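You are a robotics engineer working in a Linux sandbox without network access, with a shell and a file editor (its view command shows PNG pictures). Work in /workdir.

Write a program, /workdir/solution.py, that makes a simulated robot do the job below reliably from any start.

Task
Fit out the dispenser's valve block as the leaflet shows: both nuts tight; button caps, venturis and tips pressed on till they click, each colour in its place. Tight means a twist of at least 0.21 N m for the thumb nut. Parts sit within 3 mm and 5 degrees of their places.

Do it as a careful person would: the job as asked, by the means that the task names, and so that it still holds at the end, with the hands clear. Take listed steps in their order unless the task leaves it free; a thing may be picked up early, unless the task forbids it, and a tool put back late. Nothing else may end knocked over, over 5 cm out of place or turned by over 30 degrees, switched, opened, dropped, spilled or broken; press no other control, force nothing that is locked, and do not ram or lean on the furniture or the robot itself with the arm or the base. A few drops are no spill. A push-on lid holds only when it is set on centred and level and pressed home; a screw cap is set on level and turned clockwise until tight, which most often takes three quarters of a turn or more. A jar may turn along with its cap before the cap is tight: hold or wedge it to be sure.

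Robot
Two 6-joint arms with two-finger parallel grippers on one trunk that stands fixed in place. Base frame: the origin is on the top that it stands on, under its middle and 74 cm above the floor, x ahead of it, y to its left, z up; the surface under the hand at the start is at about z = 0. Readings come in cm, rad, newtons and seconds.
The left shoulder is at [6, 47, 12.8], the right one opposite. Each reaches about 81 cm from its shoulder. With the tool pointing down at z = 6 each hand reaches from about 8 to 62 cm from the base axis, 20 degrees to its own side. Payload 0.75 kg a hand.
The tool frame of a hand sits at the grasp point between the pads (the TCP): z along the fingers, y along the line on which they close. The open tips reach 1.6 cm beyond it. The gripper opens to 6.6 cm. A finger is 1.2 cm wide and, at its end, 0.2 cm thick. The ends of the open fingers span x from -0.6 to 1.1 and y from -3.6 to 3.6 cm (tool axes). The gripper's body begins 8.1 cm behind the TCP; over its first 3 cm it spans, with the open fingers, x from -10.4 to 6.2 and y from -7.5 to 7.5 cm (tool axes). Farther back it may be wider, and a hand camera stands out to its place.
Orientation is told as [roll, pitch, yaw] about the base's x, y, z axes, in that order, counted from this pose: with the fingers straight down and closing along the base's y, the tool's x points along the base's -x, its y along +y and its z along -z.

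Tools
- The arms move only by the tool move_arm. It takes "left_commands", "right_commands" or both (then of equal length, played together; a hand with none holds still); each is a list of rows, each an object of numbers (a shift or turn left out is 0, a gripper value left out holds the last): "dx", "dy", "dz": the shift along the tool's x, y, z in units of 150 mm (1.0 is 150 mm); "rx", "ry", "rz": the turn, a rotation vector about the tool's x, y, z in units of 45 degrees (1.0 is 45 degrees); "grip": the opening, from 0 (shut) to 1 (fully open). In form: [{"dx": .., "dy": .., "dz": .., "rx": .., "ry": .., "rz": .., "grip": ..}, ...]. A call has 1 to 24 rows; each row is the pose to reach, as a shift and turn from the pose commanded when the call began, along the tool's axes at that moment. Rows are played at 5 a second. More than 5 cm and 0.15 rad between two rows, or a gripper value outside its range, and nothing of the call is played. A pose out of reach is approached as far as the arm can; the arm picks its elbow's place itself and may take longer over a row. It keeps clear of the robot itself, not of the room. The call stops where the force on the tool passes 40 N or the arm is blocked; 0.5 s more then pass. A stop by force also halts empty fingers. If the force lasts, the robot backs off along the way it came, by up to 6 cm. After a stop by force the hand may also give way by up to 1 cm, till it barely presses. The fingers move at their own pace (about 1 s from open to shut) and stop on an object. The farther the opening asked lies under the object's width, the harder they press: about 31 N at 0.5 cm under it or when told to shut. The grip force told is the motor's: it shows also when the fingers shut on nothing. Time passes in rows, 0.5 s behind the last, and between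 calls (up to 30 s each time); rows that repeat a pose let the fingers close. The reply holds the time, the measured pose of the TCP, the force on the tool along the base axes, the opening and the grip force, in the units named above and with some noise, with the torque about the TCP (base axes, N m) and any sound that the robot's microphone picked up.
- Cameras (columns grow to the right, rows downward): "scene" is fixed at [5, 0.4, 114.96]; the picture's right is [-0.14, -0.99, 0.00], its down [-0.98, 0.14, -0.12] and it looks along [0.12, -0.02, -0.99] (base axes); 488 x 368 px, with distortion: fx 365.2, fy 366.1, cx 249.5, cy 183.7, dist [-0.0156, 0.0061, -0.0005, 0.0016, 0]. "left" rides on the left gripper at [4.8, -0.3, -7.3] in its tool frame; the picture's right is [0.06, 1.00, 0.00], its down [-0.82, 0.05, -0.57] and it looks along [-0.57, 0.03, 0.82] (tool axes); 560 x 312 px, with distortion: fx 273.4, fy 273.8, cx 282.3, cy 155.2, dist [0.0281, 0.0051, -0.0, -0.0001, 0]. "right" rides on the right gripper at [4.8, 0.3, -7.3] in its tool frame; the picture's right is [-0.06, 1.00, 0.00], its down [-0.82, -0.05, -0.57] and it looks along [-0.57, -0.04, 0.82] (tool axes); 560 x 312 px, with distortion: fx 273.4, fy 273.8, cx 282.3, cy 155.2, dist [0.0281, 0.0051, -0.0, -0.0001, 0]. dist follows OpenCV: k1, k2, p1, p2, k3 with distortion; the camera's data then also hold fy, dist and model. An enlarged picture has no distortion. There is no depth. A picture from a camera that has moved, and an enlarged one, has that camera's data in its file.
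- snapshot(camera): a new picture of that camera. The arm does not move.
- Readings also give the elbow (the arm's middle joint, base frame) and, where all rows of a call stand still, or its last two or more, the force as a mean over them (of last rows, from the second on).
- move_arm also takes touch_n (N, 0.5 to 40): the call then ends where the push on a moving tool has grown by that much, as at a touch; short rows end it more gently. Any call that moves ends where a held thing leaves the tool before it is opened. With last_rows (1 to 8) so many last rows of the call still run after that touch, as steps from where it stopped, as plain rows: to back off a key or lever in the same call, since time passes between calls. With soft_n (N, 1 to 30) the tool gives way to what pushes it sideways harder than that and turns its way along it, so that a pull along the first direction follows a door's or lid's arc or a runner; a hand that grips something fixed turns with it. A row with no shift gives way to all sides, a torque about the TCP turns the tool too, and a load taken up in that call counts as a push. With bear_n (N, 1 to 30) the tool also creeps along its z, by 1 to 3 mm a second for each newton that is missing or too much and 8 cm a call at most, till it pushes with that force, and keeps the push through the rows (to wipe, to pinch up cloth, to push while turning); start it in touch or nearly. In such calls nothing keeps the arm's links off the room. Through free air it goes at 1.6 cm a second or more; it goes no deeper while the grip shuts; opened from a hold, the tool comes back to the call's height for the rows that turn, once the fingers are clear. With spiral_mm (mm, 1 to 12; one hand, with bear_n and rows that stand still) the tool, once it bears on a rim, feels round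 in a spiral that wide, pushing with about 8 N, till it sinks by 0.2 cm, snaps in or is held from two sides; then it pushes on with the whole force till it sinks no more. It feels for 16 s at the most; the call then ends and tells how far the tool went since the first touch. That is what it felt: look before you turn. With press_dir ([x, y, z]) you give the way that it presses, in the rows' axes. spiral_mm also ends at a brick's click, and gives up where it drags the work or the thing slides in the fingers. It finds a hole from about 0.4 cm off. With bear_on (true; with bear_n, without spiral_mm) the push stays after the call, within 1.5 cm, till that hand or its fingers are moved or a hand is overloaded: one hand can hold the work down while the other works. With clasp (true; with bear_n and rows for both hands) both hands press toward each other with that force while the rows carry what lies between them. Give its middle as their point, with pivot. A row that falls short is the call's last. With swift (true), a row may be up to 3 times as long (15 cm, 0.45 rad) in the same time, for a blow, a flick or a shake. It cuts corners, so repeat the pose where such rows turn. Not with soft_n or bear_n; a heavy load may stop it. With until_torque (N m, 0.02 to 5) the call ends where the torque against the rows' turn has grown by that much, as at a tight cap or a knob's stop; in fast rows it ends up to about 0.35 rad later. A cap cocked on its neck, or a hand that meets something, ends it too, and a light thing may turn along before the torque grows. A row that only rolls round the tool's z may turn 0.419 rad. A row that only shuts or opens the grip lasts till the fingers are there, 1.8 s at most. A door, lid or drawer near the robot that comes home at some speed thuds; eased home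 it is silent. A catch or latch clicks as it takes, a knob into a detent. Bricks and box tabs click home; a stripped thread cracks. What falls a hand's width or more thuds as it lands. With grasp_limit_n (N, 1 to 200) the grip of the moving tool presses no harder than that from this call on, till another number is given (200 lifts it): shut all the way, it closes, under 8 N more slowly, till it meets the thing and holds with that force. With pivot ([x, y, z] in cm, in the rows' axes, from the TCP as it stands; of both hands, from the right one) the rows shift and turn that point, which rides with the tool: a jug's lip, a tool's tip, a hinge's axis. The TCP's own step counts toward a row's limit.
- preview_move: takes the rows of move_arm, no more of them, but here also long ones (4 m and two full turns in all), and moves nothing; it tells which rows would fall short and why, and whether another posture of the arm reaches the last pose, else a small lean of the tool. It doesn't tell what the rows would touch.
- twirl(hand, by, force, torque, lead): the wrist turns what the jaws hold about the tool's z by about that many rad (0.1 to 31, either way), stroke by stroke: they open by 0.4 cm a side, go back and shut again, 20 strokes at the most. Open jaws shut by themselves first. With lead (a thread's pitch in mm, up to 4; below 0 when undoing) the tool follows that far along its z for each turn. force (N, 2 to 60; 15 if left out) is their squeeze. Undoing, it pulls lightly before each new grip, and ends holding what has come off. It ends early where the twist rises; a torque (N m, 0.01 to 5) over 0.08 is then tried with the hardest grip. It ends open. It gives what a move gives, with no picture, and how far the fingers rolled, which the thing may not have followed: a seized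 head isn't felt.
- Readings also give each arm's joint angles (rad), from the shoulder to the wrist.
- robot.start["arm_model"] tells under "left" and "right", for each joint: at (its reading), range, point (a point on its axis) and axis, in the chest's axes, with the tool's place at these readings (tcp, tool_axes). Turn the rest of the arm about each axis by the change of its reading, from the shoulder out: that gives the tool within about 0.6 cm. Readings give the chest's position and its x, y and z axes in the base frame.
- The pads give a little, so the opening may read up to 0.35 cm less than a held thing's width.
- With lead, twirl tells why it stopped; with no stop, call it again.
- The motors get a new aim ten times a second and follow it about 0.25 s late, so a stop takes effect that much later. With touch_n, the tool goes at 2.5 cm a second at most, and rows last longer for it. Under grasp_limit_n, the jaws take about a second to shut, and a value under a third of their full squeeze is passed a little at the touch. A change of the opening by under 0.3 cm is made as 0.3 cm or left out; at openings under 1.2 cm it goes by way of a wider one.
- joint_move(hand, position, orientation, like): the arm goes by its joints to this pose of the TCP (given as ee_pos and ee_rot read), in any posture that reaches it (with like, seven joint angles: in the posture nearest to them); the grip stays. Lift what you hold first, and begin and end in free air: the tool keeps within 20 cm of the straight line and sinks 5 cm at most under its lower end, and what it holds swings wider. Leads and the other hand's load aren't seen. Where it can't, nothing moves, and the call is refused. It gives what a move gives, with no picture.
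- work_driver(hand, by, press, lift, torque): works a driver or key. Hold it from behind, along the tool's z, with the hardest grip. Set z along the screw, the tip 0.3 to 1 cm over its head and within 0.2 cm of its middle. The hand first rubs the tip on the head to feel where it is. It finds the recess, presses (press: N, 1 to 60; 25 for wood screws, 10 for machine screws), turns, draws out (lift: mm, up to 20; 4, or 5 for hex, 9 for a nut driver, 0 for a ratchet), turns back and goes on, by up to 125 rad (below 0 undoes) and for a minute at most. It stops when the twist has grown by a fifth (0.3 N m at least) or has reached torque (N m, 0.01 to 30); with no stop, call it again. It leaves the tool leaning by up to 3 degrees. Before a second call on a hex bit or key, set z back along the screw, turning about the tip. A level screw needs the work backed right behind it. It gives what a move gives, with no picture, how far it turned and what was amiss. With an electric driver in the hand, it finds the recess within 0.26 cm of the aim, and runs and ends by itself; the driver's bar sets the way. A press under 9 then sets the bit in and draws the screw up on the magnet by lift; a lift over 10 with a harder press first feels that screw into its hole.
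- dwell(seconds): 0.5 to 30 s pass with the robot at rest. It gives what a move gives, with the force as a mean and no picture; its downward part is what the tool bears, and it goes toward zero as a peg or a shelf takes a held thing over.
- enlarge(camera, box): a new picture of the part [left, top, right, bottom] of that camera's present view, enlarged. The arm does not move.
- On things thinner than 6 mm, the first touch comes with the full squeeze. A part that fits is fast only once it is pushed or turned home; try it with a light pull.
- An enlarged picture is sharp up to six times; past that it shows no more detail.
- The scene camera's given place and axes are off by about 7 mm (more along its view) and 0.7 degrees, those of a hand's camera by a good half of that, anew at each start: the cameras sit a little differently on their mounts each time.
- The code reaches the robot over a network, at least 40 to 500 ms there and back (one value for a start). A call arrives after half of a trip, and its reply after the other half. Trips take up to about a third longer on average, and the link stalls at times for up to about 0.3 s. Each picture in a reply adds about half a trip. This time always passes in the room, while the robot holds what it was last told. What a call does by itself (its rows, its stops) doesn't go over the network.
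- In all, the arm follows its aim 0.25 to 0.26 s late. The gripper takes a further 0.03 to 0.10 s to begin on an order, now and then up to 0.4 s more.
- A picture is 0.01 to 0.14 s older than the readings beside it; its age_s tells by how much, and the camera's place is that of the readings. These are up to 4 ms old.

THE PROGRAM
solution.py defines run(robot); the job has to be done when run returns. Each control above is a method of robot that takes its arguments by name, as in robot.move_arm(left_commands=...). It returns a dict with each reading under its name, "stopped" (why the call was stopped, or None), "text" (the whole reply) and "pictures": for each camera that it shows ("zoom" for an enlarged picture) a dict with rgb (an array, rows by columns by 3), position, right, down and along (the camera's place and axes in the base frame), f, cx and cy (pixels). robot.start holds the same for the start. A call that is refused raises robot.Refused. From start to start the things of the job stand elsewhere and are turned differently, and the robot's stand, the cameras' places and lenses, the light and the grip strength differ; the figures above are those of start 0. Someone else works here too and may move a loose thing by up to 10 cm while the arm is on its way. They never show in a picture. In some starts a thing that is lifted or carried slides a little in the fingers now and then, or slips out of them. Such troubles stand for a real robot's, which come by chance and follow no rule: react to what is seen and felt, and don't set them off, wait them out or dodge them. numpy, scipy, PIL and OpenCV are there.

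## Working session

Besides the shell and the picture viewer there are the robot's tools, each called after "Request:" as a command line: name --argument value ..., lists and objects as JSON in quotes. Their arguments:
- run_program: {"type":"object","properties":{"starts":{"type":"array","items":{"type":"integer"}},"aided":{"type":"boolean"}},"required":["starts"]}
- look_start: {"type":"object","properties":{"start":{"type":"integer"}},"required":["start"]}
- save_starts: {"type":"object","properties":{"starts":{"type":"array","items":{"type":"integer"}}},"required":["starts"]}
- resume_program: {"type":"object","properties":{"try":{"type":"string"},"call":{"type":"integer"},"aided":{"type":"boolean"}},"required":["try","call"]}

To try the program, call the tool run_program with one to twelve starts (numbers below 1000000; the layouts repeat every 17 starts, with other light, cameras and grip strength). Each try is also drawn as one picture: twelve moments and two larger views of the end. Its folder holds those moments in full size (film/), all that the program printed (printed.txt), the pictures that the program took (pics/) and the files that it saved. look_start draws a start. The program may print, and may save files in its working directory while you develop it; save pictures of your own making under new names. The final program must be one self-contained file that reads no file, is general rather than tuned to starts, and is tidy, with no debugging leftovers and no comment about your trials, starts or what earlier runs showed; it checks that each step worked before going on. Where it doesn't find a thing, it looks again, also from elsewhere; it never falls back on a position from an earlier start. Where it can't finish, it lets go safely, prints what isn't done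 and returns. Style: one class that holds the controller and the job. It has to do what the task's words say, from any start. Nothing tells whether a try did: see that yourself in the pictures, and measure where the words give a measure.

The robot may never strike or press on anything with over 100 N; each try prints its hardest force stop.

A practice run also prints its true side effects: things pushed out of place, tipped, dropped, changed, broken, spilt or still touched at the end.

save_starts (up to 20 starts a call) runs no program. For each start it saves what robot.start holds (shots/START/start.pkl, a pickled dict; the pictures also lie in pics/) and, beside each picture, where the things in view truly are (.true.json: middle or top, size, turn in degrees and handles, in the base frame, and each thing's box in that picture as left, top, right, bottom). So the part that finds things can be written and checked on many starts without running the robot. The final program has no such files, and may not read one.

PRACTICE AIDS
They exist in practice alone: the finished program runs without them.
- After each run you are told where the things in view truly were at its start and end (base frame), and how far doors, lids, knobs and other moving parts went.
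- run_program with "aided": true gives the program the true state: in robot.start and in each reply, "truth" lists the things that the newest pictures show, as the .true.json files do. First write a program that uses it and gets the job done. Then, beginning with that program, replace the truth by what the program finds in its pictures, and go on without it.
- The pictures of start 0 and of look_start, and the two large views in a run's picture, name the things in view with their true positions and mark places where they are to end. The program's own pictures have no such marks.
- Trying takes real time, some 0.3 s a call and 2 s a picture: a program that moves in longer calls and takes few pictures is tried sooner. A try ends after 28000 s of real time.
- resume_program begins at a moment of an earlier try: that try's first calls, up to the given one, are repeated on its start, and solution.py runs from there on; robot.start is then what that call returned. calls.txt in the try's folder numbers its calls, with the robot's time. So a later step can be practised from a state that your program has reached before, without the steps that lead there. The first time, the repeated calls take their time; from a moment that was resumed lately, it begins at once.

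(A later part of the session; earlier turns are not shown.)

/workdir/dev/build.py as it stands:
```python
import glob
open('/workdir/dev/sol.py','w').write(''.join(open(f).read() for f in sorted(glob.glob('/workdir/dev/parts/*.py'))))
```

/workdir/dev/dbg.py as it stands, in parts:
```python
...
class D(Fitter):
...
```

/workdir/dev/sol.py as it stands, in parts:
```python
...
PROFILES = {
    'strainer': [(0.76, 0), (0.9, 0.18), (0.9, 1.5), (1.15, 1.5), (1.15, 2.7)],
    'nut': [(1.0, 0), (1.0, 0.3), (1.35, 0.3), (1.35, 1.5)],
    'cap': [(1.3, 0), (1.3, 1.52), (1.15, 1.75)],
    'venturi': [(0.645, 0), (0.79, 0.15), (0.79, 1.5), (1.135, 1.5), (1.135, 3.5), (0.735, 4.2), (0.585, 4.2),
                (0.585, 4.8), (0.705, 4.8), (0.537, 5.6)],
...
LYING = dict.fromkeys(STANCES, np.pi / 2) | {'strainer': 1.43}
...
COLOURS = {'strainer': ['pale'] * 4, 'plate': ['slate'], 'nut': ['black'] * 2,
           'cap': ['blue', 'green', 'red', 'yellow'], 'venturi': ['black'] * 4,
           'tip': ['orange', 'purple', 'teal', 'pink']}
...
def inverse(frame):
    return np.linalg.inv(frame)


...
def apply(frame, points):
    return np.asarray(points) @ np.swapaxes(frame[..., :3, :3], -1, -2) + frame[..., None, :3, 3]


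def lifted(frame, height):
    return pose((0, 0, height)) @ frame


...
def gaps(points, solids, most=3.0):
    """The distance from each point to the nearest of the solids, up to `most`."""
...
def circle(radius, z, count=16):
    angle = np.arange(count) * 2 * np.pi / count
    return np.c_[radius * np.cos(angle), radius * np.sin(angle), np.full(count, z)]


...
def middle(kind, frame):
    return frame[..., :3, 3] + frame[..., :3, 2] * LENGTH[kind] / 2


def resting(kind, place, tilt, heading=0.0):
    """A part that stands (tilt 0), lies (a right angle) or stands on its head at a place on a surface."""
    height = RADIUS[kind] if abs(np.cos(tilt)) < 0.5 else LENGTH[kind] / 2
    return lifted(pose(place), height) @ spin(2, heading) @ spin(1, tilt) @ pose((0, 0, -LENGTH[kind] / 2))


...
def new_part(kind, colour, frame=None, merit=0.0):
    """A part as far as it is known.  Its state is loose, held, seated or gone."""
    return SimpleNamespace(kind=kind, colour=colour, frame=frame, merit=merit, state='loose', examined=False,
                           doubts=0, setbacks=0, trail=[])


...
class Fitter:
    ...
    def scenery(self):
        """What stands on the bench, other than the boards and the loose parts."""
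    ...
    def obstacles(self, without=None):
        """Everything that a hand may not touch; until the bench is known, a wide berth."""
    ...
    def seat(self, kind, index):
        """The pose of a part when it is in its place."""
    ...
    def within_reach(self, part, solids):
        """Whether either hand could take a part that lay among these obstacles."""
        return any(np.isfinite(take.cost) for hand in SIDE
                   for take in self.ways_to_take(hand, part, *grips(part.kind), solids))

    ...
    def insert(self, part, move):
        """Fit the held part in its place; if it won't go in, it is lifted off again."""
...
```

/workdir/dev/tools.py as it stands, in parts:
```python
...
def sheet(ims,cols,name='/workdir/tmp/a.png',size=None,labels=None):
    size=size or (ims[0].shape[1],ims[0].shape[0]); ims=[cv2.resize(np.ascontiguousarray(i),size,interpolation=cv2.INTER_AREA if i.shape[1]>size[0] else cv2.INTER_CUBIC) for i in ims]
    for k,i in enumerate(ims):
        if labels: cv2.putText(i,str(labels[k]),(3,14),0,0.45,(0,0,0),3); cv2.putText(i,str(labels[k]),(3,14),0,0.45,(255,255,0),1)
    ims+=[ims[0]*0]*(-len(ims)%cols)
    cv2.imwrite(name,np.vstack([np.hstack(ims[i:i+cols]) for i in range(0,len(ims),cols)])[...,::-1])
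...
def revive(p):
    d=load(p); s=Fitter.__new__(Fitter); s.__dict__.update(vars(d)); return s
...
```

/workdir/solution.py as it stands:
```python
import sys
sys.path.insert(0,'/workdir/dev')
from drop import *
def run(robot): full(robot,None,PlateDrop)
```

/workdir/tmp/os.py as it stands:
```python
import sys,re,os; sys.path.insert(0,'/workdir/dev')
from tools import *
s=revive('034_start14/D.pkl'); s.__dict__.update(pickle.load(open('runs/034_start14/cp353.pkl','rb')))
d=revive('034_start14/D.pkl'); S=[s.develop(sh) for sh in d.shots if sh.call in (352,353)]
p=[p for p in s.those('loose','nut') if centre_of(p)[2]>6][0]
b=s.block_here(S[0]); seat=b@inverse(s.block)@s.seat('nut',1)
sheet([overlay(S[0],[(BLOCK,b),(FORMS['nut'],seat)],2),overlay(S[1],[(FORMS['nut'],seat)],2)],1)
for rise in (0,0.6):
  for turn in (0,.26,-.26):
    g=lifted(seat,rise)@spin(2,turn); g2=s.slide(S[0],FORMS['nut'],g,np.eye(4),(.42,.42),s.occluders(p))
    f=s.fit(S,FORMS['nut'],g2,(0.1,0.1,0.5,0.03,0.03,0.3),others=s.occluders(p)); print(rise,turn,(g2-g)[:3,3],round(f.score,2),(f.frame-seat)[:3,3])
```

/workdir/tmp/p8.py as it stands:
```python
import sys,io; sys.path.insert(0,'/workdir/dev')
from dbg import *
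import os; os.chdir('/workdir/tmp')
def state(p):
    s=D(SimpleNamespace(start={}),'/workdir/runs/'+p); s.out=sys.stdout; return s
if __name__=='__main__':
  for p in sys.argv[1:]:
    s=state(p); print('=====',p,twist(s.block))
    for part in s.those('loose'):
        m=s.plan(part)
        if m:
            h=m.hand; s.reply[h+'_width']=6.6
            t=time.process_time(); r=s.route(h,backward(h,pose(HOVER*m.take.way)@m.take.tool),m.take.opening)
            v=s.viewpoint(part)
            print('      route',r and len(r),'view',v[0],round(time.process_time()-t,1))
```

View /workdir/tmp/a.png

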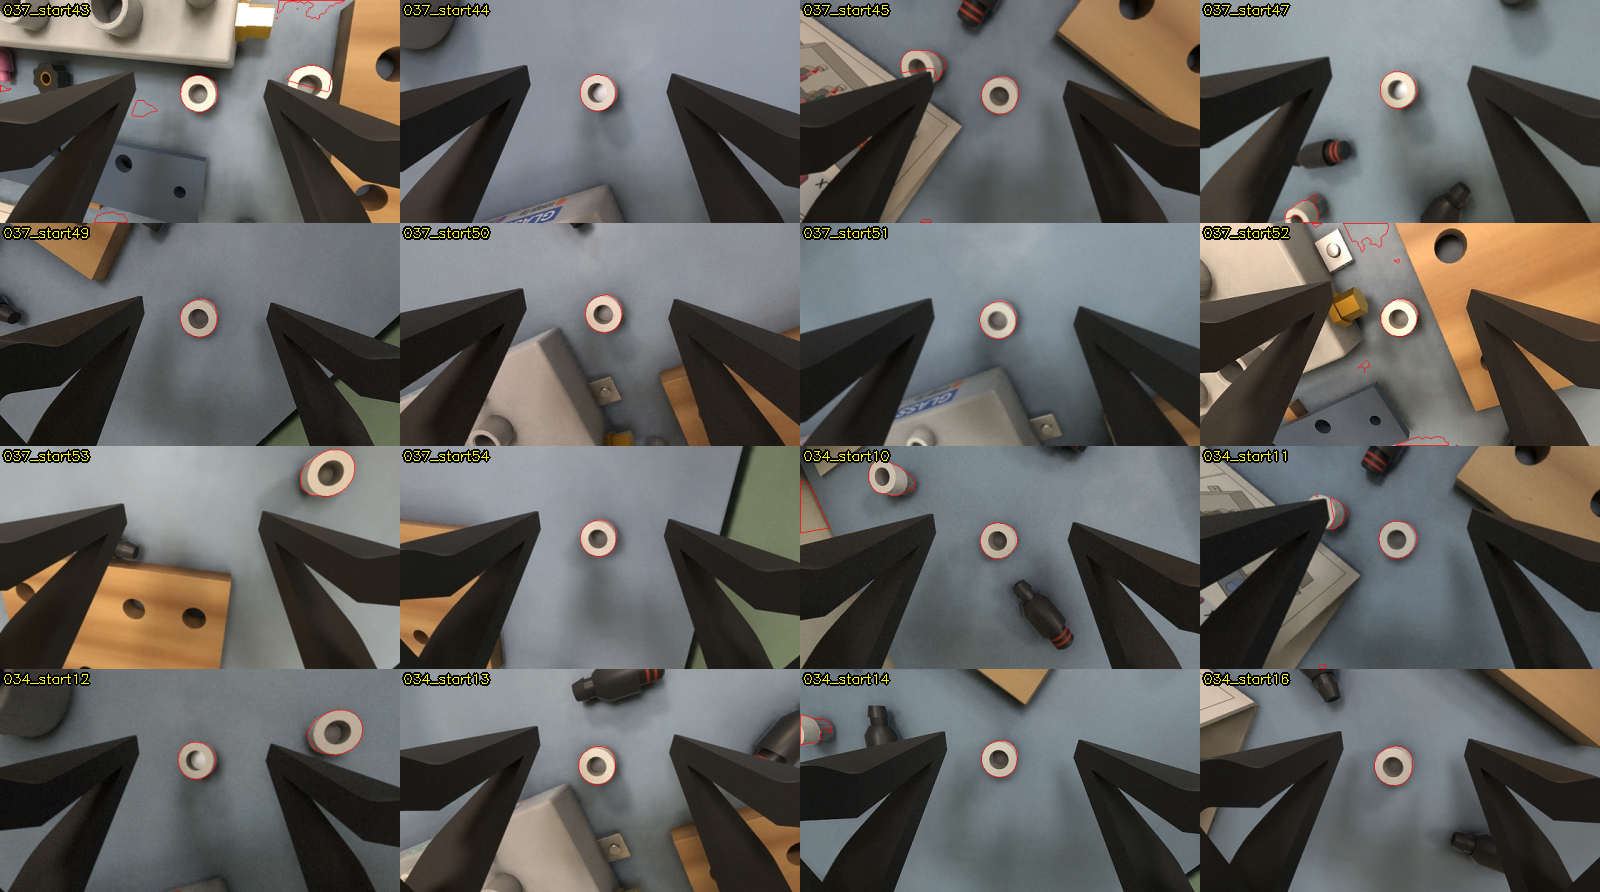

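```bash
cd /workdir && grep -n "NONE" runs/03[3-8]*/log.txt | awk -F'PLAN' '{split($1,a,":"); k=a[1] substr($2,1,22); if(!(k in s)){s[k]=1; print $0}}' | cut -c1-150; cat tmp/p9.py; ls runs/036_start33/cp* runs/036_start36/cp* | tr '\n' ' ' | sed 's/runs.036_start//g'
```

```text
runs/033_start5/log.txt:280:[609 1058] PLAN cap/yellow[50.9 -0.9  1.2]^:0.86 NONE 0.1s
runs/034_start17/log.txt:253:[593 1026] PLAN cap/green[ 17.4 -25.6   0.9]v:0.86 NONE 0.3s
runs/034_start24/log.txt:447:[940 1522] PLAN tip/orange[14.1 -6.   0.4]L-90:0.86 NONE 0.4s
runs/036_start33/log.txt:87:[252 553] PLAN strainer/pale[32.1 11.1  5.1]L123:0.75 NONE 0.3s
runs/036_start33/log.txt:442:[1140 2306] PLAN venturi/black[28.2 10.   5.2]L39:0.75 NONE 0.4s
runs/036_start36/log.txt:614:[1564 2927] PLAN tip/orange[26.8  4.2  4.7]L-39:0.75 NONE 0.5s
runs/036_start39/log.txt:271:[786 1201] PLAN strainer/pale[50.1 -6.   1.4]v:0.75 NONE 0.5s
runs/037_start49/log.txt:146:[371 713] PLAN nut/black[20.1 32.   1.4]L-89:0.77 NONE 0.3s
runs/037_start51/log.txt:348:[733 1497] PLAN venturi/black[36.2 13.8  1.1]L-21:0.76 NONE 0.5s
import sys; sys.path.insert(0,'/workdir/tmp')
from p8 import *
s=state(sys.argv[1])
for p in s.parts: p.trail=[]
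for p in s.those('loose',sys.argv[2]): s.plan(p)
33/cp1021.pkl 33/cp1033.pkl 33/cp1051.pkl 33/cp1084.pkl 33/cp1137.pkl 33/cp114.pkl 33/cp1140.pkl 33/cp1198.pkl 33/cp1309.pkl 33/cp131.pkl 33/cp140.pkl 33/cp1447.pkl 33/cp1492.pkl 33/cp1575.pkl 33/cp158.pkl 33/cp1656.pkl 33/cp186.pkl 33/cp206.pkl 33/cp221.pkl 33/cp230.pkl 33/cp248.pkl 33/cp252.pkl 33/cp281.pkl 33/cp284.pkl 33/cp343.pkl 33/cp450.pkl 33/cp453.pkl 33/cp596.pkl 33/cp623.pkl 33/cp700.pkl 33/cp815.pkl 33/cp851.pkl 33/cp882.pkl 33/cp908.pkl 33/cp943.pkl 33/cp990.pkl 36/cp1008.pkl 36/cp1039.pkl 36/cp1100.pkl 36/cp112.pkl 36/cp1156.pkl 36/cp130.pkl 36/cp1312.pkl 36/cp1342.pkl 36/cp1381.pkl 36/cp139.pkl 36/cp1461.pkl 36/cp1492.pkl 36/cp1501.pkl 36/cp1519.pkl 36/cp1560.pkl 36/cp157.pkl 36/cp1612.pkl 36/cp1719.pkl 36/cp182.pkl 36/cp217.pkl 36/cp243.pkl 36/cp270.pkl 36/cp291.pkl 36/cp378.pkl 36/cp403.pkl 36/cp410.pkl 36/cp527.pkl 36/cp630.pkl 36/cp764.pkl 36/cp797.pkl 36/cp823.pkl 36/cp884.pkl 36/cp898.pkl 36/cp911.pkl 36/cp928.pkl 36/cp967.pkl 36/cp971.pkl 
```

```bash
cd /workdir && cat tmp/p8.py; cat > tmp/ca.py <<'E'
import sys; sys.path.insert(0,'/workdir/dev')
from tools import *
ims=[];lab=[]
for run,calls in (('036_start33',(251,252,1139,1140)),('036_start36',(1563,1564))):
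    s=revive(run+'/D.pkl')
    for sh in s.shots:
        if sh.call in calls: ims.append(sh.rgb); lab.append(sh.call)
sheet(ims,2,labels=lab)
E
python tmp/ca.py
```

```text
import sys,io; sys.path.insert(0,'/workdir/dev')
from dbg import *
import os; os.chdir('/workdir/tmp')
def state(p):
    s=D(SimpleNamespace(start={}),'/workdir/runs/'+p); s.out=sys.stdout; return s
if __name__=='__main__':
  for p in sys.argv[1:]:
    s=state(p); print('=====',p,twist(s.block))
    for part in s.those('loose'):
        m=s.plan(part)
        if m:
            h=m.hand; s.reply[h+'_width']=6.6
            t=time.process_time(); r=s.route(h,backward(h,pose(HOVER*m.take.way)@m.take.tool),m.take.opening)
            v=s.viewpoint(part)
            print('      route',r and len(r),'view',v[0],round(time.process_time()-t,1))
```

View /workdir/tmp/a.png

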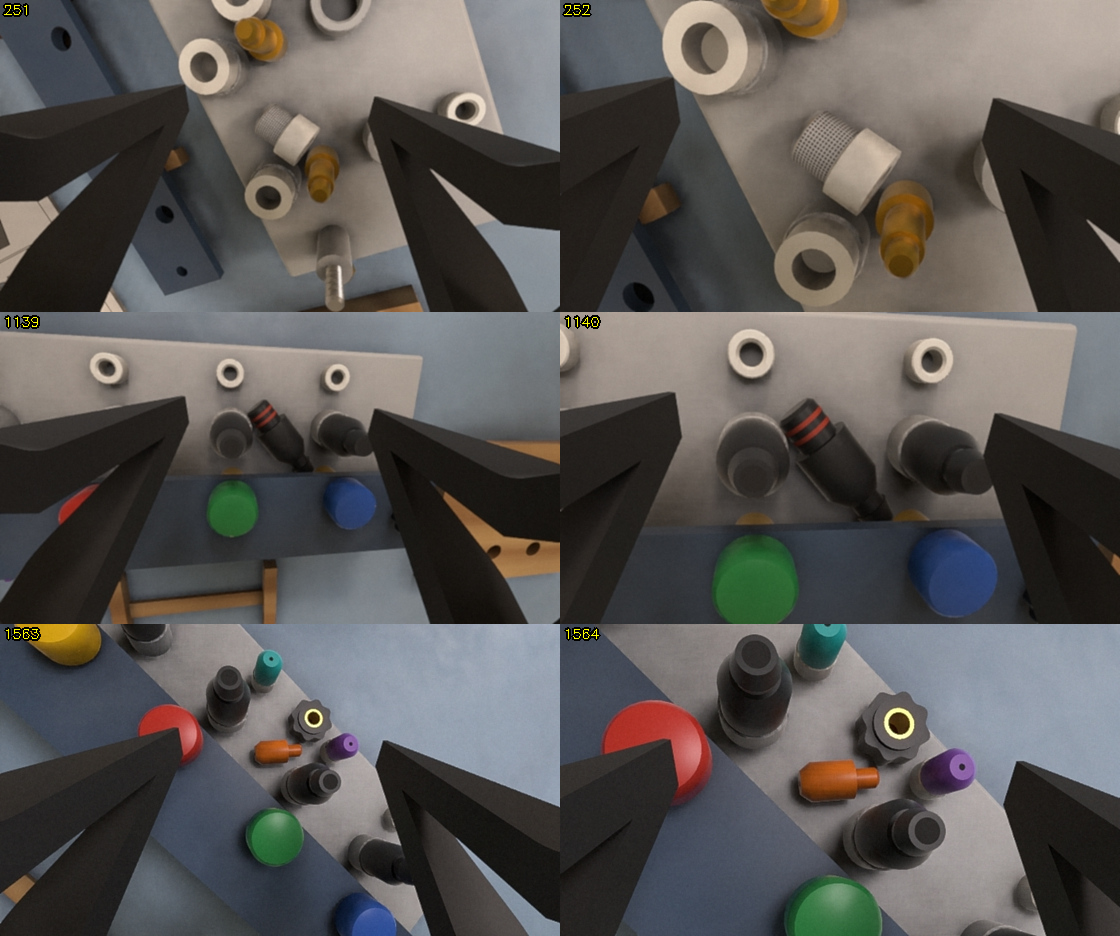

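```bash
cd /workdir && grep -h "STEP [a-z]" runs/037_start47/log.txt; cat > tmp/mc.py <<'E'
import sys; sys.path.insert(0,'/workdir/tmp')
from p8 import *
import sol,re
rng=np.random.default_rng(0)
run='037_start47'
CP={k:c for c,k in re.findall(r'\[(\d+) \d+\] STEP (\w+)\n',open(f'/workdir/runs/{run}/log.txt').read())}
def samples(kind,n):
    s=state(f'{run}/cp{CP[kind]}.pkl'); s.parts=[p for p in s.parts if p.state=='seated' or p.kind=='plate']
    base=list(s.parts); out=[]
    while len(out)<n:
        N=len(COLOURS[kind]); order=rng.permutation(N); k=rng.integers(N)
        s.parts=base+[new_part(kind,'x',s.seat(kind,i)) for i in order[:k]]
        for p in s.parts[len(base):]: p.state='seated'
        fixed=s.scenery(); seat=apply(inverse(s.block),[s.seat(kind,order[k])[:3,3]])[0]
        for _ in range(200):
            at=np.r_[seat[:2]+rng.normal(0,3,2),0]
            if not(-8<at[0]<4.4 and abs(at[1])<16): continue
            way=(LYING[kind],rng.uniform(0,6.28)) if kind in('strainer','venturi','tip') or rng.random()<0.3 else (np.pi*rng.integers(2),0)
            F=resting(kind,apply(s.block,[at])[0],*way)
            pts=np.vstack([circle(r,z,12) for r,z in np.vstack([np.linspace(a,b,4) for a,b in zip(PROFILES[kind],PROFILES[kind][1:])])])
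            g=gaps(apply(lifted(F,0.6),pts),fixed).min()
            if 0<g<0.25 or g>0 and rng.random()<0.2: out.append((list(s.parts),F)); break
    return s,out
if __name__=='__main__':
  for kind in ('strainer','nut','cap','venturi','tip'):
    s,S=samples(kind,40); ok=[]
    for parts,F in S:
        p=new_part(kind,COLOURS[kind][0],F); s.parts=parts+[p]; ok.append(s.within_reach(p,s.obstacles(p)))
    print(kind,np.mean(ok),[tuple(apply(inverse(s.block),[middle(kind,F)])[0][:2].round(1).tolist()) for o,(_,F) in zip(ok,S) if not o][:12],flush=True)
E
time python tmp/mc.py
```

```text
[109 208] STEP strainer
[218 391] STEP plate
[249 453] STEP nut
[416 832] STEP cap
[516 1001] STEP venturi
[748 1412] STEP tip
strainer 1.0 []
nut 0.6 [(-2.3, 6.2), (-2.2, 12.1), (-1.8, 12.0), (-0.4, -13.1), (-0.7, -12.6), (0.1, -12.2), (-2.3, 11.9), (-1.2, 12.0), (2.6, -7.2), (-2.5, -11.9), (-0.8, 13.5), (-0.1, 9.9)]
cap 0.25 [(-0.2, 3.1), (1.2, -14.5), (1.8, 6.3), (-0.7, -5.4), (-0.6, 13.4), (-2.0, -0.4), (0.3, -6.0), (1.7, 0.0), (1.2, 14.8), (-0.6, -7.3), (0.3, 6.4), (-2.3, 6.9)]
venturi 0.575 [(-4.4, 7.6), (-2.8, -5.8), (-4.4, 0.6), (-1.6, -6.9), (-2.8, 5.9), (-4.2, -5.8), (-0.8, -7.3), (-0.4, 0.3), (-2.8, -7.4), (2.2, -0.0), (-2.3, -1.3), (-5.3, -5.7)]
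tip 0.75 [(-2.6, 5.9), (-4.8, -1.6), (-3.1, -0.6), (-0.8, -8.1), (-5.7, -4.9), (-0.7, -7.1), (-5.9, 4.9), (-2.0, -1.0), (-2.7, 5.2), (-4.3, -5.9)]
real	0m14.428s
user	0m14.147s
sys	0m0.424s
```

```bash
cd /workdir && grep -h -H -A12 "LOOK FOR" runs/03[347]_*/log.txt | grep -E "LOOK|revise|SEARCH found" | sed 's/runs.//; s/.log.txt//' | cut -c1-190 | head -70; python tmp/p9.py 036_start33/cp252.pkl strainer
```

```text
037_start43:[176 357] LOOK FOR strainer/pale[41.2 13.3  1.4]^:0.81 [41.15 13.3   1.35] 4
037_start43-[185 378] revise - [] + ['strainer/pale[36.3 15.1  1.4]^:0.81']
037_start43-[185 378] LOOK end True
037_start43-[189 390] revise - [] + []
037_start44:[224 468] LOOK FOR strainer/pale[15.9 14.   1.4]^:0.82 [22.68  7.2  14.36] 4
037_start44-[233 487] revise - [] + ['strainer/pale[12.6  4.8  1.1]L-45:0.53']
037_start44:[449 1015] LOOK FOR nut/black[ 44.4 -39.    2.6]^:0.75 [ 44.42 -39.06   2.55] 2
037_start44-[449 1015] LOOK end True
037_start44-[473 1075] revise - [] + []
037_start44:[921 1987] LOOK FOR tip/purple[ 18.1 -30.1   0.8]L-45:0.89 [ 14.67 -12.57   3.79] 1
037_start44-[932 2009] revise - [] + ['tip/purple[ 13.  -10.9   0.8]L150:0.86']
037_start44-[932 2009] LOOK end True
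037_start44-[936 2019] revise - [] + []
037_start44:[1157 2418] LOOK FOR tip/orange[22.2 20.   1.5]^:0.82 [24.37 10.92 14.72] 1
037_start44-[1168 2440] revise - [] + ['tip/orange[40.4 16.9  0.8]L-150:0.82']
037_start44-[1168 2440] LOOK end True
037_start44-[1172 2450] revise - [] + ['tip/orange[39.3 16.9  2.6]L-165:0.79']
037_start45:[740 1526] LOOK FOR venturi/black[29.2 14.3  1.1]L-15:0.81 [28.88 13.93  1.14] 4
037_start45-[740 1526] LOOK end True
037_start49:[453 922] LOOK FOR nut/black[28.1  2.5  5.4]L1:0.70 [28.06  2.49  5.36] 2
037_start49-[453 922] LOOK end True
037_start49-[540 1068] revise - [] + []
037_start50:[930 1964] LOOK FOR tip/orange[14.1  4.   0.8]L45:0.81 [44.91 18.65  3.83] 1
037_start50-[938 1977] revise - [] + ['tip/orange[47.7 21.8  0.8]L45:0.83']
037_start50-[938 1977] LOOK end True
037_start50-[941 1982] revise - [] + []
037_start51:[590 1215] LOOK FOR venturi/black[53.6 18.5  1.1]L34:0.84 [53.62 18.51  1.14] 4
037_start51-[598 1230] revise - [] + ['venturi/black[61.7 20.1  1.1]L-45:0.79']
037_start51-[598 1230] LOOK end True
037_start51-[601 1237] revise - [] + []
037_start52:[257 507] LOOK FOR nut/black[ 50.4 -12.6   0.8]^:0.81 [ 50.39 -12.56   0.75] 2
037_start52-[264 526] revise - [] + ['nut/black[47.4 -6.6  0.8]^:0.83']
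037_start52-[264 526] LOOK end True
037_start52-[268 537] revise - [] + []
037_start53:[118 239] LOOK FOR strainer/pale[25.8 43.4  1.4]^:0.87 [25.78 43.41  1.35] 4
037_start53-[118 239] LOOK end True
037_start53-[121 244] revise - [] + []
037_start54:[154 302] LOOK FOR strainer/pale[23.5 18.   1.3]^:0.76 [28.48  8.9  16.4 ] 3
037_start54-[165 322] revise - ['strainer/pale[33.8 13.4  1.4]^:0.59'] + ['strainer/pale[26.4 12.4  1.4]^:0.77', 'strainer/pale[33.8 13.6  1.4]^:0.57']
037_start54-[165 322] LOOK end True
037_start54-[169 333] revise - ['strainer/pale[26.4 12.4  1.4]^:0.77'] + []
037_start54:[299 565] LOOK FOR nut/black[ 33.6 -30.    2.6]^:0.84 [ 33.55 -30.16   2.55] 2
037_start54-[299 565] LOOK end True
[252 553] PLAN strainer/pale[32.1 11.1  5.1]L123:0.75 NONE 1.3s
[252 553] PLAN strainer/pale[31.1  4.8  5.4]^:0.70 left 0.1 0 open 3.6 way 0 turn 0 put 0 [33.81  0.21  4.09] [0. 0. 1.] 2 0.1s
```

```bash
cd /workdir && python dev/build.py && cp dev/wrap.py solution.py && cat solution.py
```

```text
import sys
sys.path.insert(0,'/workdir/dev')
from dbg import *
def run(robot): full(robot)
```

Request:
run_program --starts '[63,64,65,66,67,68,69,70,71,72,73,74]' --aided true

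```text
start 63: the program ran to its end; ended at 2121 s after 1016 calls; force stops 0; side effects: none; picture: runs/039_start63/film.png
truly, at the start (base frame, cm): inlet strainer middle [14.6, 20.2, 1.4], turned 18.0 degrees; inlet strainer middle [12.9, 12.3, 1.4], turned -65.0 degrees; inlet strainer middle [45.1, 40.0, 1.4], turned -128.0 degrees; inlet strainer middle [56.9, 30.3, 1.4], turned 39.0 degrees; retaining plate middle [44.5, -6.5, 1.8], turned -90.0 degrees; venturi middle [30.2, 43.3, 1.2], turned -178.0 degrees; metering tip middle [33.1, -26.3, 0.8], turned 14.0 degrees; button cap middle [49.2, -48.4, 0.9], turned -114.0 degrees; venturi middle [56.1, 20.0, 1.2], turned -18.0 degrees; metering tip middle [52.2, -34.7, 0.8], turned -150.0 degrees; button cap middle [35.7, -36.5, 2.7], turned -70.0 degrees; venturi middle [23.5, 34.1, 1.2], turned 163.0 degrees; metering tip middle [48.4, -35.9, 0.7], turned -34.0 degrees; button cap middle [41.1, -42.4, 2.7], turned 65.0 degrees; venturi middle [17.6, 30.5, 1.2], turned -93.0 degrees; metering tip middle [21.4, -46.0, 0.7], turned -71.0 degrees
truly, at the end (base frame, cm): inlet strainer middle [33.5, 3.4, 5.5], turned 156.0 degrees; retaining plate middle [32.2, -6.5, 7.3], turned -90.0 degrees; venturi middle [27.2, 3.4, 6.9], turned 50.0 degrees; metering tip middle [23.9, 3.4, 5.6], turned 56.0 degrees; button cap middle [30.8, 3.4, 8.8], turned -84.0 degrees; venturi middle [27.2, -16.4, 6.9], turned -171.0 degrees; metering tip middle [23.9, -3.2, 5.6], turned -3.0 degrees; button cap middle [30.8, -3.2, 8.8], turned -25.0 degrees; venturi middle [27.2, -3.2, 6.9], turned 28.0 degrees; metering tip middle [23.9, -9.8, 5.6], turned -19.0 degrees; button cap middle [30.8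, -9.8, 8.8], turned 21.0 degrees; venturi middle [27.2, -9.8, 6.9], turned -131.0 degrees; metering tip middle [23.9, -16.4, 5.7], turned -26.0 degrees; button cap middle [30.8, -16.4, 8.8], turned -78.0 degrees; thumb nut middle [32.1, 8.1, 8.4], turned -85.0 degrees; thumb nut middle [32.1, -21.1, 8.4], turned 35.0 degrees
The valve block is fitted out.

start 64: the program ran to its end; ended at 2171 s after 1059 calls; force stops 0; side effects: none; picture: runs/039_start64/film.png
truly, at the start (base frame, cm): inlet strainer middle [15.0, 25.4, 1.4], turned -45.0 degrees; inlet strainer middle [17.9, 6.2, 1.4], turned 57.0 degrees; inlet strainer middle [21.6, 13.4, 1.4], turned -177.0 degrees; inlet strainer middle [11.8, 34.5, 1.4], turned -115.0 degrees; retaining plate middle [43.0, -8.3, 1.8], turned -89.0 degrees; venturi middle [17.2, 16.5, 1.2], turned 81.0 degrees; metering tip middle [23.8, -51.2, 0.7], turned -45.0 degrees; button cap middle [21.7, -26.9, 0.9], turned 123.0 degrees; venturi middle [54.6, 22.7, 1.1], turned 84.0 degrees; button cap middle [28.5, -30.0, 2.7], turned -85.0 degrees; venturi middle [49.0, 12.4, 1.2], turned -27.0 degrees; metering tip middle [23.0, -47.5, 0.7], turned -169.0 degrees; button cap middle [32.7, -42.3, 2.7], turned -79.0 degrees; venturi middle [24.7, 24.6, 1.2], turned -55.0 degrees; metering tip middle [20.5, -21.7, 0.8], turned -120.0 degrees; button cap middle [41.0, -52.7, 0.9], turned -143.0 degrees
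truly, at the end (base frame, cm): retaining plate middle [32.1, -6.5, 7.3], turned -90.0 degrees; venturi middle [27.2, -16.4, 6.9], turned -162.0 degrees; metering tip middle [23.9, 3.4, 5.6], turned 113.0 degrees; button cap middle [30.8, 3.4, 8.8], turned 108.0 degrees; venturi middle [27.2, -3.2, 6.9], turned 42.0 degrees; metering tip middle [23.9, -3.2, 5.6], turned -125.0 degrees; button cap middle [30.8, -3.2, 8.8], turned -100.0 degrees; venturi middle [27.2, 3.4, 6.9], turned 78.0 degrees; metering tip middle [23.9, -9.8, 5.6], turned -27.0 degrees; button cap middle [30.8, -9.8, 8.8], turned -109.0 degrees; venturi middle [27.2, -9.8, 6.9], turned 49.0 degrees; metering tip middle [23.9, -16.4, 5.6], turned 5.0 degrees; button cap middle [30.8, -16.4, 8.8], turned -128.0 degrees; thumb nut middle [32.1, -21.1, 8.4], turned 82.0 degrees; thumb nut middle [32.1, 8.1, 8.4], turned -175.0 degrees; tip board middle [35.3, -37.2, 0.9], turned -93.0 degrees
The valve block is fitted out.

start 65: the program ran to its end; ended at 1868 s after 1002 calls; force stops 0; side effects: none; picture: runs/039_start65/film.png
truly, at the start (base frame, cm): inlet strainer middle [33.9, 41.4, 1.4], turned 115.0 degrees; inlet strainer middle [55.2, 22.7, 1.4], turned 156.0 degrees; inlet strainer middle [40.5, 13.3, 1.4], turned -131.0 degrees; retaining plate middle [42.7, -8.8, 1.8], turned -90.0 degrees; venturi middle [18.4, 19.5, 1.2], turned 26.0 degrees; metering tip middle [51.6, -32.1, 0.7], turned -30.0 degrees; button cap middle [34.1, -40.7, 2.7], turned 4.0 degrees; venturi middle [52.5, 28.5, 1.2], turned -56.0 degrees; metering tip middle [22.6, -27.5, 0.7], turned -103.0 degrees; button cap middle [39.4, -52.2, 0.9], turned -149.0 degrees; venturi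 middle [16.4, 37.5, 1.2], turned 111.0 degrees; metering tip middle [35.7, -51.7, 0.8], turned 25.0 degrees; button cap middle [49.5, -37.8, 0.9], turned 126.0 degrees; venturi middle [47.7, 21.1, 1.2], turned -101.0 degrees; metering tip middle [23.2, -39.4, 0.7], turned -68.0 degrees; button cap middle [27.4, -32.3, 0.9], turned 41.0 degrees
truly, at the end (base frame, cm): inlet strainer middle [33.5, -9.8, 5.5], turned 74.0 degrees; inlet strainer middle [33.5, -16.4, 5.5], turned 37.0 degrees; inlet strainer middle [33.5, -3.2, 5.5], turned -85.0 degrees; retaining plate middle [32.1, -6.6, 7.3], turned -90.0 degrees; venturi middle [27.2, 3.4, 6.9], turned -49.0 degrees; metering tip middle [23.9, 3.4, 5.6], turned 12.0 degrees; button cap middle [30.8, 3.4, 8.8], turned 50.0 degrees; venturi middle [27.2, -9.8, 6.9], turned -174.0 degrees; metering tip middle [23.9, -3.2, 5.6], turned 34.0 degrees; button cap middle [30.8, -3.2, 8.8], turned -89.0 degrees; venturi middle [27.2, -3.2, 6.9], turned 42.0 degrees; metering tip middle [23.9, -9.8, 5.6], turned -124.0 degrees; button cap middle [30.8, -9.8, 8.8], turned -143.0 degrees; venturi middle [27.2, -16.4, 6.9], turned 64.0 degrees; metering tip middle [23.9, -16.4, 5.6], turned -21.0 degrees; button cap middle [30.8, -16.4, 8.8], turned -153.0 degrees
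The valve block is fitted out.

start 66: the program ran to its end; ended at 1820 s after 1023 calls; force stops 0; side effects: none; picture: runs/039_start66/film.png
truly, at the start (base frame, cm): inlet strainer middle [46.2, 31.0, 1.4], turned -72.0 degrees; inlet strainer middle [41.5, 48.6, 1.4], turned -16.0 degrees; inlet strainer middle [29.9, 47.7, 1.4], turned -11.0 degrees; retaining plate middle [43.3, -0.3, 1.8], turned -83.0 degrees; venturi middle [36.1, 42.4, 1.2], turned -174.0 degrees; metering tip middle [42.5, -49.3, 0.7], turned 3.0 degrees; button cap middle [25.6, -21.0, 0.9], turned -112.0 degrees; venturi middle [15.1, 24.4, 1.2], turned 31.0 degrees; metering tip middle [26.2, -31.8, 0.7], turned -125.0 degrees; button cap middle [37.3, -10.5, 0.9], turned 95.0 degrees; venturi middle [19.9, 16.9, 1.2], turned 83.0 degrees; metering tip middle [48.0, -22.4, 0.7], turned -137.0 degrees; button cap middle [40.0, -32.8, 2.7], turned -87.0 degrees; venturi middle [51.4, 33.4, 1.2], turned -82.0 degrees; metering tip middle [50.2, -28.7, 0.8], turned 51.0 degrees; button cap middle [32.3, -31.3, 2.7], turned -68.0 degrees
truly, at the end (base frame, cm): inlet strainer middle [33.5, -11.4, 5.5], turned -107.0 degrees; inlet strainer middle [33.5, 8.4, 5.5], turned -56.0 degrees; retaining plate middle [32.1, -1.6, 7.3], turned -90.0 degrees; venturi middle [27.2, -4.8, 6.9], turned 10.0 degrees; metering tip middle [23.9, 8.4, 5.6], turned -80.0 degrees; button cap middle [30.8, 8.4, 8.8], turned -83.0 degrees; venturi middle [27.2, 8.4, 6.9], turned -42.0 degrees; metering tip middle [23.9, 1.8, 5.6], turned -21.0 degrees; button cap middle [30.8, 1.8, 8.8], turned 163.0 degrees; venturi middle [27.2, 1.8, 6.9], turned -19.0 degrees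; metering tip middle [23.9, -4.8, 5.6], turned -20.0 degrees; button cap middle [30.8, -4.8, 8.8], turned -71.0 degrees; venturi middle [27.2, -11.4, 6.9], turned 120.0 degrees; metering tip middle [23.9, -11.5, 5.7], turned -46.0 degrees; button cap middle [30.8, -11.4, 8.8], turned -112.0 degrees; thumb nut middle [32.1, -16.1, 8.4], turned 96.0 degrees
The valve block is fitted out.

start 67: the program ran to its end; ended at 1807 s after 1023 calls; force stops 0; side effects: none; picture: runs/039_start67/film.png
truly, at the start (base frame, cm): inlet strainer middle [35.9, 23.1, 1.4], turned 10.0 degrees; inlet strainer middle [19.2, 42.1, 1.4], turned -32.0 degrees; inlet strainer middle [22.5, 24.4, 1.4], turned -108.0 degrees; retaining plate middle [44.5, 3.5, 1.8], turned -90.0 degrees; venturi middle [53.1, 46.3, 1.2], turned 106.0 degrees; metering tip middle [36.1, -41.3, 0.8], turned 112.0 degrees; button cap middle [45.6, -39.8, 0.9], turned 105.0 degrees; venturi middle [13.9, 25.0, 1.2], turned 96.0 degrees; metering tip middle [38.5, -11.1, 0.8], turned -34.0 degrees; button cap middle [22.7, -26.8, 0.9], turned -69.0 degrees; metering tip middle [51.1, -31.2, 0.8], turned -22.0 degrees; button cap middle [24.3, -35.6, 0.9], turned -152.0 degrees; venturi middle [49.1, 28.8, 1.2], turned -123.0 degrees; metering tip middle [39.8, -15.9, 0.8], turned -5.0 degrees; button cap middle [48.5, -24.6, 0.9], turned 3.0 degrees; thumb nut middle [39.8, -6.4, 0.8], turned 152.0 degrees
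truly, at the end (base frame, cm): inlet strainer middle [33.5, 6.8, 5.5], turned 41.0 degrees; retaining plate middle [32.0, 3.6, 7.3], turned -90.0 degrees; venturi middle [27.2, 0.2, 6.9], turned 15.0 degrees; metering tip middle [23.9, 13.4, 5.6], turned 141.0 degrees; button cap middle [30.8, 13.4, 8.8], turned 90.0 degrees; venturi middle [27.2, -6.4, 6.9], turned 41.0 degrees; metering tip middle [23.9, 6.8, 5.6], turned -12.0 degrees; button cap middle [30.8, 6.8, 8.8], turned 111.0 degrees; venturi middle [27.2, 13.4, 6.9], turned -15.0 degrees; metering tip middle [23.9, 0.2, 5.6], turned -89.0 degrees; button cap middle [30.8, 0.2, 8.8], turned -107.0 degrees; venturi middle [27.2, 6.8, 6.9], turned 116.0 degrees; metering tip middle [23.9, -6.4, 5.6], turned -14.0 degrees; button cap middle [30.8, -6.4, 8.8], turned 3.0 degrees; thumb nut middle [32.1, -11.1, 8.4], turned -130.0 degrees; thumb nut middle [32.1, 18.1, 8.4], turned 140.0 degrees
The valve block is fitted out.

start 68: the simulator could not run this start; take another

start 69: the simulator could not run this start; take another

start 70: the program ran to its end; ended at 2279 s after 1027 calls; force stops 0; side effects: none; picture: runs/039_start70/film.png
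truly, at the start (base frame, cm): inlet strainer middle [20.0, 24.1, 1.4], turned 80.0 degrees; inlet strainer middle [16.8, 32.8, 1.4], turned -110.0 degrees; inlet strainer middle [25.8, 43.6, 1.4], turned 122.0 degrees; inlet strainer middle [38.0, 17.8, 1.4], turned 5.0 degrees; retaining plate middle [44.5, 3.5, 1.8], turned -90.0 degrees; venturi middle [50.7, 19.5, 1.2], turned -149.0 degrees; metering tip middle [49.2, -32.8, 0.7], turned 30.0 degrees; button cap middle [36.9, -15.9, 0.9], turned -108.0 degrees; venturi middle [27.4, 35.7, 1.2], turned 170.0 degrees; metering tip middle [25.0, -36.1, 0.7], turned -72.0 degrees; button cap middle [36.6, -46.5, 0.9], turned 38.0 degrees; metering tip middle [53.3, -23.7, 0.7], turned -22.0 degrees; button cap middle [49.0, -22.4, 0.9], turned -132.0 degrees; venturi middle [59.9, 31.7, 1.2], turned 43.0 degrees; metering tip middle [49.6, -9.7, 0.7], turned -15.0 degrees; button cap middle [41.9, -41.7, 0.9], turned -144.0 degrees
truly, at the end (base frame, cm): inlet strainer middle [33.5, -6.4, 5.5], turned 171.0 degrees; retaining plate middle [32.1, 3.5, 7.3], turned -90.0 degrees; venturi middle [27.2, 0.2, 6.9], turned -41.0 degrees; metering tip middle [23.9, 13.4, 5.6], turned -86.0 degrees; button cap middle [30.8, 13.4, 8.8], turned -94.0 degrees; venturi middle [27.2, 6.8, 6.9], turned 175.0 degrees; metering tip middle [23.9, 6.8, 5.6], turned -55.0 degrees; button cap middle [30.8, 6.8, 8.8], turned -10.0 degrees; venturi middle [27.2, 13.4, 6.9], turned 140.0 degrees; metering tip middle [23.9, 0.2, 5.6], turned -27.0 degrees; button cap middle [30.8, 0.2, 8.8], turned -150.0 degrees; venturi middle [27.2, -6.4, 6.9], turned -161.0 degrees; metering tip middle [23.9, -6.4, 5.6], turned -55.0 degrees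; button cap middle [30.8, -6.4, 8.8], turned -54.0 degrees; thumb nut middle [32.1, 18.1, 8.4], turned 95.0 degrees; thumb nut middle [32.1, -11.1, 8.4], turned 96.0 degrees
The valve block is fitted out.

start 71: the simulator could not run this start; take another

start 72: the program ran to its end; ended at 1666 s after 933 calls; force stops 0; side effects: none; picture: runs/039_start72/film.png
truly, at the start (base frame, cm): inlet strainer middle [46.6, 30.6, 1.4], turned 136.0 degrees; inlet strainer middle [22.8, 20.6, 1.4], turned 104.0 degrees; inlet strainer middle [48.3, 16.9, 1.4], turned 81.0 degrees; retaining plate middle [45.4, -11.3, 1.8], turned -91.0 degrees; venturi middle [35.5, 42.4, 1.2], turned -39.0 degrees; metering tip middle [38.4, -23.6, 0.8], turned 104.0 degrees; button cap middle [49.6, -22.7, 0.9], turned 13.0 degrees; venturi middle [18.0, 14.7, 1.2], turned 78.0 degrees; metering tip middle [21.5, -36.3, 0.8], turned 158.0 degrees; button cap middle [27.7, -52.7, 0.9], turned -170.0 degrees; venturi middle [16.2, 33.2, 1.2], turned 23.0 degrees; metering tip middle [46.7, -34.1, 0.8], turned 80.0 degrees; button cap middle [29.8, -35.1, 2.7], turned 0.0 degrees; metering tip middle [36.5, -54.1, 0.7], turned -7.0 degrees; button cap middle [46.7, -51.6, 0.9], turned 128.0 degrees; thumb nut middle [37.6, -39.8, 2.6], turned 129.0 degrees
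truly, at the end (base frame, cm): inlet strainer middle [33.5, -9.8, 5.5], turned 60.0 degrees; inlet strainer middle [33.5, 3.4, 5.5], turned 125.0 degrees; retaining plate middle [32.0, -6.6, 7.3], turned -90.0 degrees; venturi middle [27.2, -3.2, 6.9], turned 15.0 degrees; metering tip middle [23.9, 3.4, 5.6], turned 139.0 degrees; button cap middle [30.8, 3.4, 8.8], turned 88.0 degrees; venturi middle [27.2, 3.4, 6.9], turned 149.0 degrees; metering tip middle [23.9, -3.2, 5.6], turned -17.0 degrees; button cap middle [30.8, -3.2, 8.8], turned -112.0 degrees; venturi middle [27.2, -16.4, 6.9], turned 34.0 degrees; metering tip middle [23.9, -9.8, 5.6], turned -85.0 degrees; button cap middle [30.8, -9.8, 8.8], turned 30.0 degrees; venturi middle [27.2, -9.8, 6.9], turned 14.0 degrees; metering tip middle [23.9, -16.4, 5.6], turned -94.0 degrees; button cap middle [30.8, -16.4, 8.8], turned 97.0 degrees; thumb nut middle [32.1, 8.1, 8.4], turned 124.0 degrees
The valve block is fitted out.

start 73: the simulator could not run this start; take another

start 74: the simulator could not run this start; take another
```

```bash
cd /workdir; for r in 039_start68 039_start69 039_start71 039_start73 039_start74 037_start46 037_start48; do echo "== $r"; ls runs/$r | tr '\n' ' ' | cut -c1-300; echo; tail -3 runs/$r/log.txt 2>/dev/null | cut -c1-200; done; free -g; df -h /workdir | tail -1; du -sh runs
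```

```text
== 039_start68
log.txt pics printed.txt solution.py 

[85 159] NOTE route 5
[105 201] NOTE route 5
[108 210] NOTE route 5
== 039_start69
log.txt pics printed.txt solution.py 

[98 180] NOTE route 5
[101 186] NOTE route 5
[114 207] NOTE route 5
== 039_start71
log.txt pics printed.txt solution.py 

[54 106] SURVEY () {}
[92 188] NOTE route 5
[116 242] NOTE route 5
== 039_start73
log.txt pics printed.txt solution.py 

[61 118] NOTE route 5
[77 154] NOTE route 5
[99 207] NOTE route 5
== 039_start74
log.txt pics printed.txt solution.py 

[71 133] NOTE route 5
[106 201] NOTE route 5
[109 208] NOTE route 5
== 037_start46
log.txt pics printed.txt solution.py 

[61 116] NOTE route 5
[80 159] NOTE route 5
[92 186] NOTE route 5
== 037_start48
log.txt pics printed.txt solution.py 

[76 167] NOTE route 5
[92 205] NOTE route 5
[112 255] NOTE route 5
               total        used        free      shared  buff/cache   available
Mem:               3           0           3           0           0           3
Swap:              0           0           0
/dev/vda        252G   12G   70G  15% /
8.7G	runs
```

```bash
cd /workdir && python dev/brief.py '039_*' | cut -c1-170 | head -90
```

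```text
== 039_start63
124 strainer/pale TEXT move_arm stopped in row 6 (left hand): the held thing left the tool; the commanded pose is now the measured one heard: thud / stopped in row 6 (lef
124 strainer/pale NOTE travel failed left [33.73 3.63 9.55] [53.24 22.53 14.56]
124 strainer/pale LOOK FOR strainer/pale[56.8 30.4 1.4]^:0.90 [53.24 22.53 14.56] 4
124  SURVEY () {'place': array([53.24, 22.53, 14.56]), 'radius': 15}
132 strainer/pale LOOK end True
135  revise - ['strainer/pale[56. 29.5 1.4]^:0.91'] + ['strainer/pale[48.4 34.3 1.4]^:0.76']
135  identify False strainer/pale[56. 29.5 1.4]^:0.91 [0. 0. 0.] [0.21]
135 strainer/pale LOOK FOR strainer/pale[56. 29.5 1.4]^:0.91 [56.04 29.47 1.35] 4
135 strainer/pale LOOK end True
519  identify False strainer/pale[ 41.1 -11.9 1.3]^:0.63 [0. 0. 0.] [0.42, 0.3, 0.2]
1016  END real 1627 done 19 {'take': 35, 'put': 15, 'exam': 21, 'stir': 6}
== 039_start64
120  surveyed 2 True 21
352 nut/black put held False [0.89] [ 3.17 -34.67 -0. ]
463  identify False venturi/black[ 24.5 -23.3 1.1]L180:0.59 [0. 0. 0.] [0.72, 0.6, 0.5]
532  revise - ['cap/green[ 28.5 -27.8 0.9]^:0.65'] + []
806 tip/purple TEXT move_arm stopped in row 4 (right hand): the held thing left the tool; the commanded pose is now the measured one stopped in row 4 (right hand): the he
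806 tip/purple NOTE travel failed right [44. 4.88 3.56] [43.8 5.15 4.25]
806 tip/purple put held False [0.9] [ 3.44 -53.62 -0.75]
806 tip/purple LOOK FOR tip/purple[ 47.4 -47.6 0.8]L61:0.92 [43.8 5.15 4.25] 1
806  SURVEY () {'place': array([43.8 , 5.15, 4.25]), 'radius': 15}
819  revise - ['nut/black[31.5 15.1 1.3]L90:0.62'] + ['tip/purple[46. 5.5 0.8]L-15:0.91']
819 tip/purple LOOK end True
1059  END real 1632 done 19 {'take': 34, 'put': 16, 'exam': 20, 'stir': 3}
== 039_start65
109  surveyed 2 True 20
613 venturi/black TEXT move_arm None left hand out of reach, approached as far as the arm can: row 11 (row 11: the arm would meet the robot's body; short by 2.9 cm and 0.
613 venturi/black NOTE travel failed left [16.68 37.62 4.4 ] [16.72 37.6 9.07]
613 venturi/black take loose [] [0. 0. 0.] w 2.99 0.3 [0.3, -0.2, 0.8]
780 tip/purple take loose [0.03] [0. 0. 0.] w 2.84 0.1 [-0.7, 0.2, -0.9]
784  revise - ['tip/purple[13.8 6.1 0.8]L45:0.91'] + ['tip/purple[10.1 -1.1 0.8]L60:0.81']
784  identify False tip/purple[13.8 6.1 0.8]L45:0.91 [0. 0. 0.] [0.03]
784 tip/purple LOOK FOR tip/purple[13.8 6.1 0.8]L45:0.91 [13.83 6.08 0.75] 1
784 tip/purple LOOK end True
1002  END real 1560 done 19 {'take': 35, 'put': 14, 'exam': 21, 'stir': 4}
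== 039_start66
792  revise - ['venturi/black[29.9 19.2 1.1]L-150:0.63'] + ['venturi/black[35. 15.4 1.1]L-45:0.58']
792  identify False venturi/black[29.9 19.2 1.1]L-150:0.63 [0. 0. 0.] [0.38, 0.3, 0.2]
792  identify False venturi/black[35. 15.4 1.1]L-45:0.58 [0. 0. 0.] [0.52, 0.4, 0.3]
1023  END real 1558 done 19 {'take': 38, 'put': 18, 'exam': 21}
== 039_start67
114  surveyed 2 True 20
266 nut/black enter False 1.21
281 nut/black enter False 1.19
1023  END real 1545 done 19 {'take': 34, 'put': 15, 'exam': 19, 'stir': 10}
== 039_start68
== 039_start69
== 039_start70
461  revise - ['cap/red[ 49.2 -22.7 0.9]^:0.90'] + []
461  identify False cap/red[ 49.2 -22.7 0.9]^:0.90 [0. 0. 0.] [0.12]
461 cap/red LOOK FOR cap/red[ 49.2 -22.7 0.9]^:0.90 [ 49.18 -22.71 0.88] 1
461  SURVEY () {'place': array([ 49.18, -22.71, 0.88]), 'radius': 15}
467 cap/red LOOK end True
767 venturi/black TEXT move_arm stopped in row 8 (left hand): the held thing left the tool; the commanded pose is now the measured one stopped in row 8 (left hand): the h
767 venturi/black NOTE travel failed left [14.78 20.45 4.04] [14.8 20.4 4.11]
767 venturi/black put held False [0.9] [ 0.38 -0.42 -1.66]
767 venturi/black LOOK FOR venturi/black[14.4 19.6 1.1]L45:0.79 [14.8 20.4 4.11] 4
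767  SURVEY () {'place': array([14.8 , 20.4 , 4.11]), 'radius': 15}
775 venturi/black LOOK end True
823  revise - ['tip/pink[50. -9.9 0.8]L-125:0.89'] + ['tip/pink[49.7 -9.7 0.7]L-105:0.84']
823 tip/pink LOOK FOR tip/pink[50. -9.9 0.8]L-125:0.89 [49.96 -9.88 0.75] 1
823 tip/pink LOOK end True
1027  END real 1668 done 19 {'take': 32, 'put': 13, 'exam': 21, 'stir': 4}
== 039_start71
== 039_start72
107  surveyed 2 True 21
135  identify False venturi/black[27.5 23. 2.9]L-90:0.56 [0. 0. 0.] [0.57, 0.5, 0.4]
238  identify False cap/red[ 29. -35.4 0.9]^:0.72 [0. 0. 0.] [0.0]
452 cap/red LOOK FOR cap/red[ 29.2 -35. 2.7]^:0.86 [ 29.18 -35.22 2.68] 1
452 cap/red LOOK end True
933  END real 1483 done 19 {'take': 32, 'put': 13, 'exam': 20, 'stir': 1}
== 039_start73
== 039_start74
```

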